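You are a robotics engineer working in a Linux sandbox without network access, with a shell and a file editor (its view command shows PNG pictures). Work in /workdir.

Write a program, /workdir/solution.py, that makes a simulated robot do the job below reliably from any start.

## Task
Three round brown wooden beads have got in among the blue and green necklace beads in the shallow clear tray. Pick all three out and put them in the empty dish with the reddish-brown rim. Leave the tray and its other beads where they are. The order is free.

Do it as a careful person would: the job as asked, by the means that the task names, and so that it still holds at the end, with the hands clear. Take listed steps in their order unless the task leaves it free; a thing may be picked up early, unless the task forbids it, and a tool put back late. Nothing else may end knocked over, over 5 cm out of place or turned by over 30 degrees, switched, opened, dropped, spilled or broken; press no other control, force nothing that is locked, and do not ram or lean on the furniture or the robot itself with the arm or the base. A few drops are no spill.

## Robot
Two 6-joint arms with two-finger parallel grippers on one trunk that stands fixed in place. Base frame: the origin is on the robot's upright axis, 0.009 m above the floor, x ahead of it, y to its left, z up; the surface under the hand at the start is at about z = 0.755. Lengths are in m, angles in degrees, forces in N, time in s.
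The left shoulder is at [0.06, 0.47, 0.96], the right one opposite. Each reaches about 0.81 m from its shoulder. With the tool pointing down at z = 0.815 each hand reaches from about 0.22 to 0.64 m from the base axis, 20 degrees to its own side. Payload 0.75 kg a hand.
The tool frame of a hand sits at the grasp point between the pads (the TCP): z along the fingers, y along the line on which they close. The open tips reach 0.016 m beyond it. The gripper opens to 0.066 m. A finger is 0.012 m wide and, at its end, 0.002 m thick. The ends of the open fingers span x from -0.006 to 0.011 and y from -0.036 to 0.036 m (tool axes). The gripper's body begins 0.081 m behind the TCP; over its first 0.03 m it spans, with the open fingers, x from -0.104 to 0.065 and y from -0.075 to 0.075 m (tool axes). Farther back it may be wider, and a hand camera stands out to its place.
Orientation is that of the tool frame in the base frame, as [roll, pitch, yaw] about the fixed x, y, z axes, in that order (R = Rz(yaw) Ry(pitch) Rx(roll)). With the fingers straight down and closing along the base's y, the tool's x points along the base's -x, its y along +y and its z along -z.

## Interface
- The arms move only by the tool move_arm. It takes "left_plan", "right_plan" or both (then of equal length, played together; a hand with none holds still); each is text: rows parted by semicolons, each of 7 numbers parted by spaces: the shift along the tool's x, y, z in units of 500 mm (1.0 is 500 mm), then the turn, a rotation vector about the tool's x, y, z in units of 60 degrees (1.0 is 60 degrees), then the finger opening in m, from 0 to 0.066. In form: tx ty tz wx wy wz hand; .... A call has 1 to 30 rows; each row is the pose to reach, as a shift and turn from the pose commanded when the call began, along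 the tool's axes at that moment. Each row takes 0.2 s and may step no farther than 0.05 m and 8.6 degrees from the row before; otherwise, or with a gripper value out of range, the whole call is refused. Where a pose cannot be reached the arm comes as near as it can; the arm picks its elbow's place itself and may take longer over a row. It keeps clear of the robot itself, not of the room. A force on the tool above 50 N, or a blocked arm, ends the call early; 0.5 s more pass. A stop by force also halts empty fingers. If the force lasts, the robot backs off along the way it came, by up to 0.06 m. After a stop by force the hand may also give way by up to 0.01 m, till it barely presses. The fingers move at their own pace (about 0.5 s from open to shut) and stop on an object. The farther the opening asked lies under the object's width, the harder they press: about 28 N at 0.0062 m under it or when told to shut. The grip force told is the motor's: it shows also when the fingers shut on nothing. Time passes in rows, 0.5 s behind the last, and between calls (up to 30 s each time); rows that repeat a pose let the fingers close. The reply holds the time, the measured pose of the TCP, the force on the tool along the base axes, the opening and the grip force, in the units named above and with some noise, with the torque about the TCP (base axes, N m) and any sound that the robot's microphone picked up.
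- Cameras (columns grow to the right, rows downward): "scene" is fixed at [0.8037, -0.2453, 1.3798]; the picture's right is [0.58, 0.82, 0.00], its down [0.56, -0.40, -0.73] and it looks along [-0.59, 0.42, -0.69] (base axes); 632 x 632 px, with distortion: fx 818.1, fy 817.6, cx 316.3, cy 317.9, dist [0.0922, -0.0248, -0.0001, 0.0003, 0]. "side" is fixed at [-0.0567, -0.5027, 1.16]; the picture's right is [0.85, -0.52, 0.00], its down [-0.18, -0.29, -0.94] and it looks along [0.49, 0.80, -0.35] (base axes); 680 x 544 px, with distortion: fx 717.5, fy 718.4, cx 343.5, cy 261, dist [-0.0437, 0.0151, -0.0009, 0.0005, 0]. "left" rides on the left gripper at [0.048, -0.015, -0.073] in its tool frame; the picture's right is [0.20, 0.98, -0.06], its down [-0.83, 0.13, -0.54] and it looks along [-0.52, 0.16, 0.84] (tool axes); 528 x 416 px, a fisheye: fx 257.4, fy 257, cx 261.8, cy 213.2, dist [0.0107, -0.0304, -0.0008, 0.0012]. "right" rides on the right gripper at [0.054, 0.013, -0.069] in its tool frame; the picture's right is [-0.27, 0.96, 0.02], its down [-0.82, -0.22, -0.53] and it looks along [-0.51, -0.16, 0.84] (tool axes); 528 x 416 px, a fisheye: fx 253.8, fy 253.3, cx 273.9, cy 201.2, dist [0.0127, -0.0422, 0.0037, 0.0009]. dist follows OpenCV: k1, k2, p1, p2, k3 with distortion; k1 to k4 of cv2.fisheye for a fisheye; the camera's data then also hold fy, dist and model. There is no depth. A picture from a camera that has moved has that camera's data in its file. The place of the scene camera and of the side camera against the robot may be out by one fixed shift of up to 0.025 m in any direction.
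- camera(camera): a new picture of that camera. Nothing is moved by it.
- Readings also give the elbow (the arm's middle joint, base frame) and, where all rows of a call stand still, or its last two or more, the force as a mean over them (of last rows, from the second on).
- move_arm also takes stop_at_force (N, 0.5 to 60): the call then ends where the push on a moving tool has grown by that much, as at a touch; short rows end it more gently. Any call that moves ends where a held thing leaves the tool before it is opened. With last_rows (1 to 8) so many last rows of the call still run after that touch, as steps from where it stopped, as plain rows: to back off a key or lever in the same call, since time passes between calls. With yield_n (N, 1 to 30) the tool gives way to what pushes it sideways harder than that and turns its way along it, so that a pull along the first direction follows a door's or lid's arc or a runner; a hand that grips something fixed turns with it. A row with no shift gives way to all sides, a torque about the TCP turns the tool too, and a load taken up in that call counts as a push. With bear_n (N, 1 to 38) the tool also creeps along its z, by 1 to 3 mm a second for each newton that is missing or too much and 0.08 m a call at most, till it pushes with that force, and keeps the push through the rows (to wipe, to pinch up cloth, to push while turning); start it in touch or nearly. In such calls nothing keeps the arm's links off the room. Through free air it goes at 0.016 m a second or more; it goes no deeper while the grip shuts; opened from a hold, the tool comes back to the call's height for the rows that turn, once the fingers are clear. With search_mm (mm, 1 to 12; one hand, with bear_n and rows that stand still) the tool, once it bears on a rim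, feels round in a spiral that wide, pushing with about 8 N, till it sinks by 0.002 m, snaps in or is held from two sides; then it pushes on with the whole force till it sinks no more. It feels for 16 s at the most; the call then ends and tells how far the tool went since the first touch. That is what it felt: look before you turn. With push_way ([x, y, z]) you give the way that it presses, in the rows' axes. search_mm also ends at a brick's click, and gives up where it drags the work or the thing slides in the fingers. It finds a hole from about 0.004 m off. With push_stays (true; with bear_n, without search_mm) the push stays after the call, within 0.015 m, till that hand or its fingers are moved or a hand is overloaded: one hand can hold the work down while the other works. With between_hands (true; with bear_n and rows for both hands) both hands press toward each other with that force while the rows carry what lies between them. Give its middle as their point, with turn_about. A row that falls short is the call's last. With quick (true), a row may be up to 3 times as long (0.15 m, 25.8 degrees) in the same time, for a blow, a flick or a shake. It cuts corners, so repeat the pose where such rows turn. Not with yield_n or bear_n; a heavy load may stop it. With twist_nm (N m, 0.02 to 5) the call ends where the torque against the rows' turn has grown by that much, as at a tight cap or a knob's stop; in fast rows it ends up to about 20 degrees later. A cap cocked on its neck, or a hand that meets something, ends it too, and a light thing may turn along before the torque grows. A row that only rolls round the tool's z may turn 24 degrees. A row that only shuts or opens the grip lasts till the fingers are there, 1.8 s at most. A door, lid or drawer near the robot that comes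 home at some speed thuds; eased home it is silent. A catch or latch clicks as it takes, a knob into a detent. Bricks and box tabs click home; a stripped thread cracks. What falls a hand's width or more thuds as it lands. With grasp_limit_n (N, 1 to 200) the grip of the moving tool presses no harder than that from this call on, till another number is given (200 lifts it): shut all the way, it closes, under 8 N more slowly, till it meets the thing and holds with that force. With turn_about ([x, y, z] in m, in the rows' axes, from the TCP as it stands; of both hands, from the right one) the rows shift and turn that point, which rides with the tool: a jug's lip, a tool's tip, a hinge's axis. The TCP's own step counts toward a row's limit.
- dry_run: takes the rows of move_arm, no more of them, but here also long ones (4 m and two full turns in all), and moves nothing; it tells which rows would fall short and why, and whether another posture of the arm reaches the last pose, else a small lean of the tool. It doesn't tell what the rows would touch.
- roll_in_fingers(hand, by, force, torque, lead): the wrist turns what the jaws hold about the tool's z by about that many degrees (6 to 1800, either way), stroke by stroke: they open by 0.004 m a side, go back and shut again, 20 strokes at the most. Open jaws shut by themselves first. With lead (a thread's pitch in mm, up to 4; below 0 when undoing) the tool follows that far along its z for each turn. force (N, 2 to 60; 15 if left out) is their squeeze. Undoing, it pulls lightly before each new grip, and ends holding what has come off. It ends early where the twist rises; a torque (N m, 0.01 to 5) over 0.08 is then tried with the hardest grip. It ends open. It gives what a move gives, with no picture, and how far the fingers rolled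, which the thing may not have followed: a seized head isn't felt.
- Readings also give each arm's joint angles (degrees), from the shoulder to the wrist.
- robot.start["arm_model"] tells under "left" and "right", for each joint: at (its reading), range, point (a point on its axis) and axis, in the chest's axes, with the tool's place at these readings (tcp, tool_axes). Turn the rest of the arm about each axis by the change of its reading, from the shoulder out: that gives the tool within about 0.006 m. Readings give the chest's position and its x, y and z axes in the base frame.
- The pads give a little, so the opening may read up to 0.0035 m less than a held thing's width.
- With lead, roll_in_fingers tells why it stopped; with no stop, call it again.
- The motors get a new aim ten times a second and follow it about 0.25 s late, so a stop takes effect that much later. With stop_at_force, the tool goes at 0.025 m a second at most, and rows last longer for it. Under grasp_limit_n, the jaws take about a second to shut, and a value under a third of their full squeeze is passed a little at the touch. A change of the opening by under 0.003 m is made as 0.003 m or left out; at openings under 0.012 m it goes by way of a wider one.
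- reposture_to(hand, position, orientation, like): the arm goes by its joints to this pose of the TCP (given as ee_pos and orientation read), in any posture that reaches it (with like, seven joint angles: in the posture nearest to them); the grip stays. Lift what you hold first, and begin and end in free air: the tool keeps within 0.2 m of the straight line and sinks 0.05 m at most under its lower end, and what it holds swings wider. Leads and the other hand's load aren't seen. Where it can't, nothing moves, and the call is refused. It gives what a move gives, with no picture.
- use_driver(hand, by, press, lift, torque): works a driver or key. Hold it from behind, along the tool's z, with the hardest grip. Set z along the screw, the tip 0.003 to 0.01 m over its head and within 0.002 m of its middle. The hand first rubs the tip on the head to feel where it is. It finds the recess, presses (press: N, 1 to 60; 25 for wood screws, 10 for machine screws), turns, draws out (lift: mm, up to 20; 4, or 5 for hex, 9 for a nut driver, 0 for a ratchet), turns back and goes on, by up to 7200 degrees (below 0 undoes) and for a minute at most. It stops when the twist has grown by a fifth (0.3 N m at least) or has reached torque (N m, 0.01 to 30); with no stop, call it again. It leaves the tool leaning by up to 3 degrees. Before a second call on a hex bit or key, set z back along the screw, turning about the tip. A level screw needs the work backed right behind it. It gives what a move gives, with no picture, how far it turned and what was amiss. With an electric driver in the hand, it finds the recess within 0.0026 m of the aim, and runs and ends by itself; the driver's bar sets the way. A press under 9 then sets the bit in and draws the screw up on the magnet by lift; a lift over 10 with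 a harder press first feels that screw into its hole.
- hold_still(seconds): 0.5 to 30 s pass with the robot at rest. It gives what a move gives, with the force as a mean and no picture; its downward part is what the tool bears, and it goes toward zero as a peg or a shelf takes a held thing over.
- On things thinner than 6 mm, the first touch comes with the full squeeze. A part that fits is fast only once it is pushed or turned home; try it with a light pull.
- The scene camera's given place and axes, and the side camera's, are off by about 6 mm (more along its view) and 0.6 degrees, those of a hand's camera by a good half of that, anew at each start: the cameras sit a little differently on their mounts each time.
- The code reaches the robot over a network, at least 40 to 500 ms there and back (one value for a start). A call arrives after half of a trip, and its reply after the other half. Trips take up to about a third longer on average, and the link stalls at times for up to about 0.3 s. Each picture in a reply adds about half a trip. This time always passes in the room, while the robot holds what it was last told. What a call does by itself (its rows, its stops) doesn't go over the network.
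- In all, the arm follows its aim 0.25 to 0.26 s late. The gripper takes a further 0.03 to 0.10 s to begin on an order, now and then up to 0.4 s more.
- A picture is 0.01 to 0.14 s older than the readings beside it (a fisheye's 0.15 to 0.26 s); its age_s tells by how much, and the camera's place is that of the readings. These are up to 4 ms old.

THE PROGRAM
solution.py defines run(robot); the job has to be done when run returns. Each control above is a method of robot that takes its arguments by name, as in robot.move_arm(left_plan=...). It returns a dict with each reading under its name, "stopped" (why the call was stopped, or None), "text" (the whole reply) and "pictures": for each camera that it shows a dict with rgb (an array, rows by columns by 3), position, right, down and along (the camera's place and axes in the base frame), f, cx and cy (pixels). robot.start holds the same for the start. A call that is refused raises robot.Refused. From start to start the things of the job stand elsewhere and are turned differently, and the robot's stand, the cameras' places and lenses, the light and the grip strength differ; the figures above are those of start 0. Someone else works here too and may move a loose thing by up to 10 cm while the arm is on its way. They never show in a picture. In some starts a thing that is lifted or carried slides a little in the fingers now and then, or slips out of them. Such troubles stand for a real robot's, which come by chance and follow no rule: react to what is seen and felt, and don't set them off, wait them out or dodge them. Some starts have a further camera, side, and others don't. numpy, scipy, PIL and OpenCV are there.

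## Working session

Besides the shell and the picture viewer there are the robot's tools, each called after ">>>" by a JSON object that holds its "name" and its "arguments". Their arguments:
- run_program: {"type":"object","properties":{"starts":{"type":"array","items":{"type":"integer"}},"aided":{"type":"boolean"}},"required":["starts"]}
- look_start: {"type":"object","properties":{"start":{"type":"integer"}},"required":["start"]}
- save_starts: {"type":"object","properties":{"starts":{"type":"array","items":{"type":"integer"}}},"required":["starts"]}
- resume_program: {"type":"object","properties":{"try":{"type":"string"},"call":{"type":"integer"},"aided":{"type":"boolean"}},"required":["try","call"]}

Start 0 reads:
time_s: 0.0
left_ee_pos: [0.4006, 0.2802, 1.0021]
left_orientation: [179.6, -0.6, 179.9]
left_contact_force: [-0.4, 0.2, -0.3]
left_ft_torque: [-0.03, -0.03, 0.02]
left_finger_gap: 0.0659
left_grasp_force: 0.1
left_joint angles: [29.1, 7.1, 0.0, 92.2, 0.0, 81.4, 29.0]
left_elbow: [0.144, 0.4231, 1.25]
right_ee_pos: [0.2794, -0.0777, 1.0608]
right_orientation: [-179.4, -0.3, -180.0]
right_contact_force: [-0.7, -0.9, -0.2]
right_ft_torque: [-0.07, 0.01, -0.03]
right_finger_gap: 0.0659
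right_grasp_force: 0.1
right_joint angles: [60.8, 19.0, 0.0, 64.1, 0.0, 97.6, 60.7]
right_elbow: [0.135, -0.3361, 1.2241]
chest position: [0.0, 0.0, 0.9601]
chest axes: [[1.0, 0.0, 0.0], [0.0, 1.0, 0.0], [0.0, 0.0, 1.0]]
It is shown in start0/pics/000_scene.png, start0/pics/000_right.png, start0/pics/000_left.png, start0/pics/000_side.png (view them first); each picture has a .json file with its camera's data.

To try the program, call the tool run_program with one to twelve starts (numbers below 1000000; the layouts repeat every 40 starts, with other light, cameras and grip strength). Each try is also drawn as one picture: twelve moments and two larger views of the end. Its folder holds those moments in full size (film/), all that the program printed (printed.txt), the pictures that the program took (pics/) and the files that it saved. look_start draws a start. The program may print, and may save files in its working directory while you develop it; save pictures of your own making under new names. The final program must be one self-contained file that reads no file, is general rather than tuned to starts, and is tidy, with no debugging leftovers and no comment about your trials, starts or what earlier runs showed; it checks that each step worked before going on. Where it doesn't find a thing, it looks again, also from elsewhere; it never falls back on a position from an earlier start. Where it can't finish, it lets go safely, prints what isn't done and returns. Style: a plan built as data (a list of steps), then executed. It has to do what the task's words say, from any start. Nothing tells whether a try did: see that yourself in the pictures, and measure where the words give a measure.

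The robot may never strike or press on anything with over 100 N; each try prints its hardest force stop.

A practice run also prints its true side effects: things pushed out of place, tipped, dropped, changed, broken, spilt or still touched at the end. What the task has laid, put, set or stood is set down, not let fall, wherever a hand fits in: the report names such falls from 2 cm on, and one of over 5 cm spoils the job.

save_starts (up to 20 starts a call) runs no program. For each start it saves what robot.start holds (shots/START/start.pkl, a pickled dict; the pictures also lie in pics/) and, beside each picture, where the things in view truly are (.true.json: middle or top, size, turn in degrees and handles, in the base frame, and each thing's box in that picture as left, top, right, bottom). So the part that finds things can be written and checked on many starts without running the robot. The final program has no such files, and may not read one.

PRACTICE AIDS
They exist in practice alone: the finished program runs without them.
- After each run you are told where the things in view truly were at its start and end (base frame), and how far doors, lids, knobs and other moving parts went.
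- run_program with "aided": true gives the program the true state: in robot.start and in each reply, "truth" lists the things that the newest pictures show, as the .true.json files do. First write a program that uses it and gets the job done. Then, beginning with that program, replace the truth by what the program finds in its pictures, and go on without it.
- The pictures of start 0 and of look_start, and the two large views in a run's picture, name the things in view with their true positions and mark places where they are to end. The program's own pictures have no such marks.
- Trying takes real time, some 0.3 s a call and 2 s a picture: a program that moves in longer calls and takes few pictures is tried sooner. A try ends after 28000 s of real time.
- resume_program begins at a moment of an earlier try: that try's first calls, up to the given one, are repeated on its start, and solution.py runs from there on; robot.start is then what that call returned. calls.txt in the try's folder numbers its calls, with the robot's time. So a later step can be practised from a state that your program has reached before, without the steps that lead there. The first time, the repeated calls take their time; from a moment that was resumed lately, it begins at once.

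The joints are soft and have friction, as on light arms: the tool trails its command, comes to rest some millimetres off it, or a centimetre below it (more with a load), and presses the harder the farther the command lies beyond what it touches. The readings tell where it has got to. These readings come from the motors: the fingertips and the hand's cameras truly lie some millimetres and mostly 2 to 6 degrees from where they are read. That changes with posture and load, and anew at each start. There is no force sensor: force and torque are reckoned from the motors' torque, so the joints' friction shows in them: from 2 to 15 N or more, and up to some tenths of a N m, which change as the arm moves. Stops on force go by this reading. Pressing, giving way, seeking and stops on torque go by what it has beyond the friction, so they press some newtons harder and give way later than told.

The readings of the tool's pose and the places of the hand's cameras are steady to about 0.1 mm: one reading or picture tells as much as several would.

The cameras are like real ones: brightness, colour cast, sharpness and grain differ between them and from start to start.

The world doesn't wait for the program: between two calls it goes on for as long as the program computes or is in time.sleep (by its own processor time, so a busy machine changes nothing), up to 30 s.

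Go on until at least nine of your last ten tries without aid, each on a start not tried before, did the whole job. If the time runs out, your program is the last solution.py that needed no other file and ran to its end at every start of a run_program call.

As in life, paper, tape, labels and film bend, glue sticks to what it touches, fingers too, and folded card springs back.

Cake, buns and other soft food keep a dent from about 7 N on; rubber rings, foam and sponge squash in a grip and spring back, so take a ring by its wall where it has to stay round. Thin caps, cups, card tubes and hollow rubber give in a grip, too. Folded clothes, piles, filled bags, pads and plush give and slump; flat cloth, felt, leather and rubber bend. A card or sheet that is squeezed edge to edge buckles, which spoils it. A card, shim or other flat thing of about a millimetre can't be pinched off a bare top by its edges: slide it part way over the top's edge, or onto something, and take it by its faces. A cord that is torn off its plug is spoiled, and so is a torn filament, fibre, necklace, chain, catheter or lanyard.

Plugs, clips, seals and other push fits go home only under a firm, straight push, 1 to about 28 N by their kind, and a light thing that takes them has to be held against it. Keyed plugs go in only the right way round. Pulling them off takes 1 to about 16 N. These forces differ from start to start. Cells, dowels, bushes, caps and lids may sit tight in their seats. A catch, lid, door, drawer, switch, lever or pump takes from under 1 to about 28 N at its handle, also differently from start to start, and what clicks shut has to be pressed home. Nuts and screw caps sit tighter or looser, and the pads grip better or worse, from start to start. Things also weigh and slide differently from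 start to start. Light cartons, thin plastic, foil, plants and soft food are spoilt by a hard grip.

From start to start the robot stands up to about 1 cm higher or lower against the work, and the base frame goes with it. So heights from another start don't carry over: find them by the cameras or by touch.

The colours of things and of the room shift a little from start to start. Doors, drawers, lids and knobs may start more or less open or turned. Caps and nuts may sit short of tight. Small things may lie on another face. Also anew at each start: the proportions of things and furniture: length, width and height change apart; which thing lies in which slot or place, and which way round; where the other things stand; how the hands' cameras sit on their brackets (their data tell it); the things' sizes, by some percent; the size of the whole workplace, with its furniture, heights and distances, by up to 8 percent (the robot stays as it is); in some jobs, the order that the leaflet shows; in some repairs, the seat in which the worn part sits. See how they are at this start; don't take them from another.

```bash
cd /workdir; ls -laR . | head -50; cat start0/pics/*.json; nproc; free -g; python3 -c "import cv2, scipy, numpy; print(cv2.__version__, scipy.__version__, numpy.__version__)"; pip list 2>/dev/null
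```

```text
.:
total 16
drwxr-xr-x  4 agent agent 4096 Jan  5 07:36 .
drwxr-xr-x 22 root  root  4096 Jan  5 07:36 ..
drwxr-xr-x  2 agent agent 4096 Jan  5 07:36 pics
drwxr-xr-x  3 agent agent 4096 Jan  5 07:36 start0

./pics:
total 8
drwxr-xr-x 2 agent agent 4096 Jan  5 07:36 .
drwxr-xr-x 4 agent agent 4096 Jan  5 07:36 ..

./start0:
total 12
drwxr-xr-x 3 agent agent 4096 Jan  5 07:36 .
drwxr-xr-x 4 agent agent 4096 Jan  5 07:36 ..
drwxr-xr-x 2 agent agent 4096 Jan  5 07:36 pics

./start0/pics:
total 1624
drwxr-xr-x 2 agent agent   4096 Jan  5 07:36 .
drwxr-xr-x 3 agent agent   4096 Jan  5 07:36 ..
-rw-r--r-- 1 agent agent    273 Jan  1  1970 000_left.json
-rw-r--r-- 1 agent agent 305242 Jan  1  1970 000_left.png
-rw-r--r-- 1 agent agent    274 Jan  1  1970 000_right.json
-rw-r--r-- 1 agent agent 234780 Jan  1  1970 000_right.png
-rw-r--r-- 1 agent agent    277 Jan  1  1970 000_scene.json
-rw-r--r-- 1 agent agent 524508 Jan  1  1970 000_scene.png
-rw-r--r-- 1 agent agent    275 Jan  1  1970 000_side.json
-rw-r--r-- 1 agent agent 563644 Jan  1  1970 000_side.png
{"position": [0.3536, 0.2667, 1.0758], "right": [-0.192, 0.979, 0.0683], "down": [0.8394, 0.1278, 0.5283], "along": [0.5085, 0.1588, -0.8463], "f": 257.4, "cx": 261.8, "cy": 213.2, "fy": 257.0, "dist": [0.0107, -0.0304, -0.0008, 0.0012], "model": "fisheye", "age_s": 0.255}{"position": [0.2261, -0.0652, 1.13], "right": [0.2752, 0.9609, -0.0305], "down": [0.8182, -0.2174, 0.5322], "along": [0.5048, -0.1714, -0.8461], "f": 253.8, "cx": 273.9, "cy": 201.2, "fy": 253.3, "dist": [0.0127, -0.0422, 0.0037, 0.0009], "model": "fisheye", "age_s": 0.24}{"position": [0.8037, -0.2453, 1.3798], "right": [0.5786, 0.8156, 0.0], "down": [0.5613, -0.3982, -0.7255], "along": [-0.5917, 0.4198, -0.6882], "f": 818.1, "cx": 316.3, "cy":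 317.9, "fy": 817.6, "dist": [0.0922, -0.0248, -0.0001, 0.0003, 0], "model": "radial", "age_s": 0.053}{"position": [-0.0567, -0.5027, 1.16], "right": [0.8534, -0.5212, 0.0], "down": [-0.18, -0.2947, -0.9385], "along": [0.4891, 0.8009, -0.3454], "f": 717.5, "cx": 343.5, "cy": 261.0, "fy": 718.4, "dist": [-0.0437, 0.0151, -0.0009, 0.0005, 0], "model": "radial", "age_s": 0.028}2
               total        used        free      shared  buff/cache   available
Mem:               3           0           3           0           0           3
Swap:              0           0           0
4.12.0 1.16.1 2.3.5
```

View /workdir/start0/pics/000_scene.png

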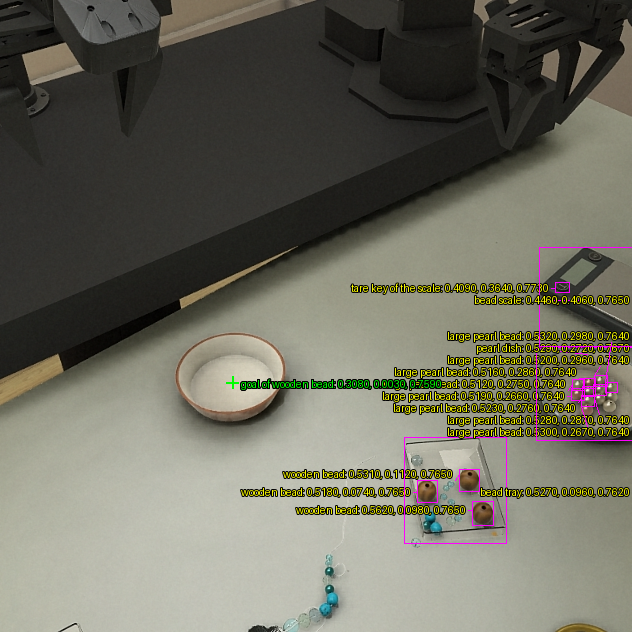

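View /workdir/start0/pics/000_right.png

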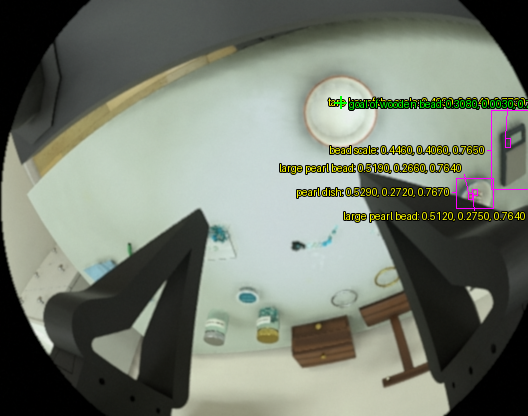

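View /workdir/start0/pics/000_left.png

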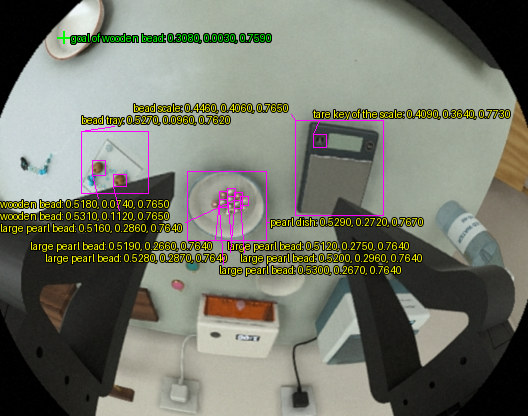

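View /workdir/start0/pics/000_side.png

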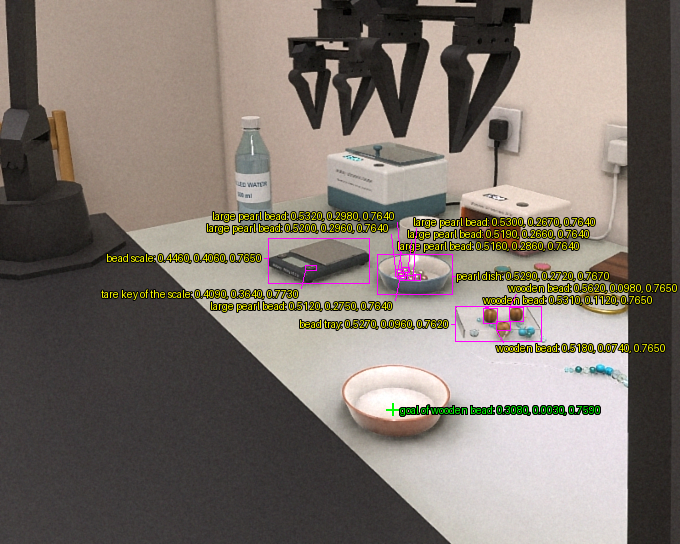

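>>> {"name": "save_starts", "arguments": {"starts": [0,1,2,3,4,5,6,7,8,9,10,11,12,13,14,15,16,17,18,19]}}

```text
shots/0: start.pkl, pics/000_scene.true.json, pics/000_right.true.json, pics/000_left.true.json, pics/000_side.true.json
shots/1: start.pkl, pics/000_scene.true.json, pics/000_right.true.json, pics/000_left.true.json, pics/000_side.true.json
shots/2: start.pkl, pics/000_scene.true.json, pics/000_right.true.json, pics/000_left.true.json, pics/000_side.true.json
shots/3: start.pkl, pics/000_scene.true.json, pics/000_right.true.json, pics/000_left.true.json, pics/000_side.true.json
shots/4: start.pkl, pics/000_scene.true.json, pics/000_right.true.json, pics/000_left.true.json, pics/000_side.true.json
shots/5: start.pkl, pics/000_scene.true.json, pics/000_right.true.json, pics/000_left.true.json, pics/000_side.true.json
shots/6: start.pkl, pics/000_scene.true.json, pics/000_right.true.json, pics/000_left.true.json, pics/000_side.true.json
shots/7: start.pkl, pics/000_scene.true.json, pics/000_right.true.json, pics/000_left.true.json, pics/000_side.true.json
shots/8: start.pkl, pics/000_scene.true.json, pics/000_right.true.json, pics/000_left.true.json, pics/000_side.true.json
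shots/9: start.pkl, pics/000_scene.true.json, pics/000_right.true.json, pics/000_left.true.json, pics/000_side.true.json
shots/10: start.pkl, pics/000_scene.true.json, pics/000_right.true.json, pics/000_left.true.json, pics/000_side.true.json
shots/11: start.pkl, pics/000_scene.true.json, pics/000_right.true.json, pics/000_left.true.json, pics/000_side.true.json
shots/12: start.pkl, pics/000_scene.true.json, pics/000_right.true.json, pics/000_left.true.json, pics/000_side.true.json
shots/13: start.pkl, pics/000_scene.true.json, pics/000_right.true.json, pics/000_left.true.json, pics/000_side.true.json
shots/14: start.pkl, pics/000_scene.true.json, pics/000_right.true.json, pics/000_left.true.json, pics/000_side.true.json
shots/15: start.pkl, pics/000_scene.true.json, pics/000_right.true.json, pics/000_left.true.json, pics/000_side.true.json
shots/16: start.pkl, pics/000_scene.true.json, pics/000_right.true.json, pics/000_left.true.json, pics/000_side.true.json
shots/17: start.pkl, pics/000_scene.true.json, pics/000_right.true.json, pics/000_left.true.json, pics/000_side.true.json
shots/18: start.pkl, pics/000_scene.true.json, pics/000_right.true.json, pics/000_left.true.json, pics/000_side.true.json
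shots/19: start.pkl, pics/000_scene.true.json, pics/000_right.true.json, pics/000_left.true.json, pics/000_side.true.json
```

```bash
cd /workdir; ls shots/0/pics; cat shots/0/pics/000_scene.true.json; echo; python3 -c "
import pickle
s=pickle.load(open('shots/0/start.pkl','rb'))
for k,v in s.items():
    if k=='pictures':
        for c,p in v.items(): print(c,{a:(b if a!='rgb' else b.shape) for a,b in p.items()})
    else: print(k,repr(v))
"
```

```text
000_left.json
000_left.png
000_left.true.json
000_right.json
000_right.png
000_right.true.json
000_scene.json
000_scene.png
000_scene.true.json
000_side.json
000_side.png
000_side.true.json
{"time_s": 0.0, "things": [{"name": "wooden bead", "centre": [0.518, 0.074, 0.765], "size": [0.017, 0.017, 0.017], "yaw": -47.0, "tilt": 0, "foot_top_z": [0.756, 0.773], "box": [417, 480, 437, 502]}, {"name": "sorting dish", "top": [0.308, 0.003, 0.759], "size": [0.065, 0.065], "yaw": -135.0}, {"name": "wooden bead", "centre": [0.531, 0.112, 0.765], "size": [0.017, 0.017, 0.017], "yaw": -89.0, "tilt": 0, "foot_top_z": [0.756, 0.773], "box": [459, 469, 479, 491]}, {"name": "wooden bead", "centre": [0.562, 0.098, 0.765], "size": [0.017, 0.017, 0.017], "yaw": -57.0, "tilt": 0, "foot_top_z": [0.756, 0.773], "box": [472, 501, 493, 525]}, {"name": "bead tray", "centre": [0.527, 0.096, 0.762], "size": [0.094, 0.07, 0.014], "yaw": -30.0, "tilt": 0, "foot_top_z": [0.755, 0.769], "box": [404, 437, 506, 543]}, {"name": "tare key of the scale", "centre": [0.409, 0.364, 0.773], "handles": [[0.409, 0.364, 0.774]], "moves": "slides", "axis": [0.0, 0.0, -1.0], "now": -0.0, "shut_open": [0.0, 0.001], "box": [555, 282, 569, 292]}, {"name": "large pearl bead", "centre": [0.512, 0.275, 0.764], "size": [0.011, 0.011, 0.011], "yaw": 78.0, "tilt": 0, "foot_top_z":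 [0.759, 0.77], "box": [572, 379, 584, 390]}, {"name": "large pearl bead", "centre": [0.516, 0.286, 0.764], "size": [0.011, 0.011, 0.011], "yaw": 4.0, "tilt": 0, "foot_top_z": [0.759, 0.77], "box": [583, 378, 595, 388]}, {"name": "large pearl bead", "centre": [0.519, 0.266, 0.764], "size": [0.011, 0.011, 0.011], "yaw": 41.0, "tilt": 0, "foot_top_z": [0.759, 0.77], "box": [571, 388, 584, 400]}, {"name": "large pearl bead", "centre": [0.52, 0.296, 0.764], "size": [0.011, 0.011, 0.011], "yaw": 115.0, "tilt": 0, "foot_top_z": [0.759, 0.77], "box": [594, 375, 607, 386]}, {"name": "large pearl bead", "centre": [0.523, 0.276, 0.764], "size": [0.011, 0.011, 0.011], "yaw": -60.0, "tilt": 0, "foot_top_z": [0.759, 0.77], "box": [582, 386, 595, 396]}, {"name": "large pearl bead", "centre": [0.528, 0.287, 0.764], "size": [0.011, 0.011, 0.011], "yaw": 41.0, "tilt": 0, "foot_top_z": [0.759, 0.77], "box": [593, 384, 606, 395]}, {"name": "large pearl bead", "centre": [0.53, 0.267, 0.764], "size": [0.011, 0.011, 0.011], "yaw": 152.0, "tilt": 0, "foot_top_z": [0.759, 0.77], "box": [581, 395, 594, 406]}, {"name": "pearl dish", "centre": [0.529, 0.272, 0.767], "size": [0.107, 0.105, 0.026], "yaw": -33.0, "tilt": 0, "foot_top_z": [0.755, 0.78], "box": [536, 347, 638, 440]}, {"name": "large pearl bead", "centre": [0.532, 0.298, 0.764], "size": [0.011, 0.011, 0.011], "yaw": -171.0, "tilt": 0, "foot_top_z": [0.759, 0.77], "box": [605, 382, 617, 392]}, {"name": "bead scale", "centre": [0.446, 0.406, 0.765], "size": [0.096, 0.13, 0.022], "yaw": -79.0, "tilt": 0, "foot_top_z": [0.755, 0.776], "box": [539, 247, 637, 346]}]}
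stopped None
text 'time_s: 0.0\nleft_ee_pos: [0.4006, 0.2802, 1.0021]\nleft_orientation: [179.6, -0.6, 179.9]\nleft_contact_force: [-0.4, 0.2, -0.3]\nleft_ft_torque: [-0.03, -0.03, 0.02]\nleft_finger_gap: 0.0659\nleft_grasp_force: 0.1\nleft_joint angles: [29.1, 7.1, 0.0, 92.2, 0.0, 81.4, 29.0]\nleft_elbow: [0.144, 0.4231, 1.25]\nright_ee_pos: [0.2794, -0.0777, 1.0608]\nright_orientation: [-179.4, -0.3, -180.0]\nright_contact_force: [-0.7, -0.9, -0.2]\nright_ft_torque: [-0.07, 0.01, -0.03]\nright_finger_gap: 0.0659\nright_grasp_force: 0.1\nright_joint angles: [60.8, 19.0, 0.0, 64.1, 0.0, 97.6, 60.7]\nright_elbow: [0.135, -0.3361, 1.2241]\nchest position: [0.0, 0.0, 0.9601]\nchest axes: [[1.0, 0.0, 0.0], [0.0, 1.0, 0.0], [0.0, 0.0, 1.0]]'
time_s 0.0
left_ee_pos [0.4006, 0.2802, 1.0021]
left_orientation [179.6, -0.6, 179.9]
left_contact_force [-0.4, 0.2, -0.3]
left_ft_torque [-0.03, -0.03, 0.02]
left_finger_gap 0.0659
left_grasp_force 0.1
left_joint angles [29.1, 7.1, 0.0, 92.2, 0.0, 81.4, 29.0]
left_elbow [0.144, 0.4231, 1.25]
right_ee_pos [0.2794, -0.0777, 1.0608]
right_orientation [-179.4, -0.3, -180.0]
right_contact_force [-0.7, -0.9, -0.2]
right_ft_torque [-0.07, 0.01, -0.03]
right_finger_gap 0.0659
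right_grasp_force 0.1
right_joint angles [60.8, 19.0, 0.0, 64.1, 0.0, 97.6, 60.7]
right_elbow [0.135, -0.3361, 1.2241]
chest position [0.0, 0.0, 0.9601]
chest axes [[1.0, 0.0, 0.0], [0.0, 1.0, 0.0], [0.0, 0.0, 1.0]]
scene {'position': array([ 0.8037, -0.2453,  1.3798]), 'right': array([0.5786, 0.8156, 0.    ]), 'down': array([ 0.5613, -0.3982, -0.7255]), 'along': array([-0.5917,  0.4198, -0.6882]), 'f': 818.1, 'cx': 316.3, 'cy': 317.9, 'fy': 817.6, 'dist': array([ 0.0922, -0.0248, -0.0001,  0.0003,  0.    ]), 'model': 'radial', 'age_s': 0.053, 'rgb': (632, 632, 3)}
right {'position': array([ 0.2261, -0.0652,  1.13  ]), 'right': array([ 0.2752,  0.9609, -0.0305]), 'down': array([ 0.8182, -0.2174,  0.5322]), 'along': array([ 0.5048, -0.1714, -0.8461]), 'f': 253.8, 'cx': 273.9, 'cy': 201.2, 'fy': 253.3, 'dist': array([ 0.0127, -0.0422,  0.0037,  0.0009]), 'model': 'fisheye', 'age_s': 0.24, 'rgb': (416, 528, 3)}
left {'position': array([0.3536, 0.2667, 1.0758]), 'right': array([-0.192 ,  0.979 ,  0.0683]), 'down': array([0.8394, 0.1278, 0.5283]), 'along': array([ 0.5085,  0.1588, -0.8463]), 'f': 257.4, 'cx': 261.8, 'cy': 213.2, 'fy': 257.0, 'dist': array([ 0.0107, -0.0304, -0.0008,  0.0012]), 'model': 'fisheye', 'age_s': 0.255, 'rgb': (416, 528, 3)}
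side {'position': array([-0.0567, -0.5027,  1.16  ]), 'right': array([ 0.8534, -0.5212,  0.    ]), 'down': array([-0.18  , -0.2947, -0.9385]), 'along': array([ 0.4891,  0.8009, -0.3454]), 'f': 717.5, 'cx': 343.5, 'cy': 261.0, 'fy': 718.4, 'dist': array([-0.0437,  0.0151, -0.0009,  0.0005,  0.    ]), 'model': 'radial', 'age_s': 0.028, 'rgb': (544, 680, 3)}
arm_model {'left': {'at': [29.12, 7.12, 0.0, 92.18, -0.02, 81.41, 29.02], 'range': [[-175.0, 175.0], [-104.0, 70.0], [0.0, 0.0], [2.0, 178.0], [-175.0, 175.0], [-105.0, 126.0], [-175.0, 175.0]], 'point': [[0.06, 0.47, -0.048], [0.06, 0.47, 0.0], [0.06, 0.47, 0.0], [0.1441, 0.4232, 0.2903], [0.3165, 0.3271, 0.258], [0.4028, 0.2791, 0.2418], [0.4016, 0.2798, 0.1371]], 'axis': [[0.0, 0.0, -1.0], [0.4866, 0.8736, 0.0], [0.0, 0.0, 0.0], [0.4866, 0.8736, 0.0], [-0.8622, 0.4802, 0.1616], [0.4866, 0.8736, 0.0004], [0.0107, -0.0064, 0.9999]], 'slides': [False, False, False, False, False, False, False], 'tcp': [0.4007, 0.2804, 0.0421], 'tool_axes': [[-1.0, 0.0009, 0.0099], [0.0009, 1.0, 0.0064], [-0.0099, 0.0064, -0.9999]]}, 'right': {'at': [60.75, 18.96, 0.0, 64.13, 0.01, 97.61, 60.68], 'range': [[-175.0, 175.0], [-104.0, 70.0], [0.0, 0.0], [2.0, 178.0], [-175.0, 175.0], [-105.0, 126.0], [-175.0, 175.0]], 'point': [[0.06, -0.47, -0.0481], [0.06, -0.47, 0.0], [0.06, -0.47, 0.0], [0.1351, -0.3358, 0.2644], [0.2321, -0.1626, 0.2884], [0.2806, -0.0759, 0.3005], [0.28, -0.077, 0.1957]], 'axis': [[0.0, 0.0, 1.0], [-0.8725, 0.4885, 0.0], [0.0, 0.0, 0.0], [-0.8725, 0.4885, 0.0], [0.485, 0.8662, 0.1204], [-0.8725, 0.4885, 0.0002], [-0.0061, -0.0105, -0.9999]], 'slides': [False, False, False, False, False, False, False], 'tcp': [0.2795, -0.078, 0.1008], 'tool_axes': [[-1.0, -0.0005, 0.0053], [-0.0006, 0.9999, -0.0105], [-0.0053, -0.0105,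 -0.9999]]}}
```

```bash
cd /workdir; mkdir -p dev; cat > dev/mont.py <<'E'
import pickle,sys,cv2,numpy as np
def mont(ims,cols,w=None):
    if w: ims=[cv2.resize(i,(w,int(i.shape[0]*w/i.shape[1])),interpolation=cv2.INTER_AREA) for i in ims]
    H=max(i.shape[0] for i in ims);W=max(i.shape[1] for i in ims)
    rows=(len(ims)+cols-1)//cols
    o=np.zeros((rows*H,cols*W,3),np.uint8)
    for k,i in enumerate(ims):
        o[k//cols*H:k//cols*H+i.shape[0],k%cols*W:k%cols*W+i.shape[1]]=i
    return o
if __name__=='__main__':
    cam=sys.argv[1];a,b=int(sys.argv[2]),int(sys.argv[3])
    ims=[]
    for s in range(a,b):
        p=pickle.load(open(f'shots/{s}/start.pkl','rb'))['pictures']
        if cam not in p: continue
        im=p[cam]['rgb'][:,:,::-1].copy()
        cv2.putText(im,str(s),(10,30),0,1,(0,255,255),2)
        ims.append(im)
    cv2.imwrite(sys.argv[4],mont(ims,4,480))
E
python3 dev/mont.py scene 0 12 dev/m_scene.png;python3 dev/mont.py scene 12 20 dev/m_scene2.png; python3 dev/mont.py left 0 12 dev/m_left.png; python3 dev/mont.py right 0 12 dev/m_right.png; python3 dev/mont.py side 0 12 dev/m_side.png
```

```text
(no output)
```

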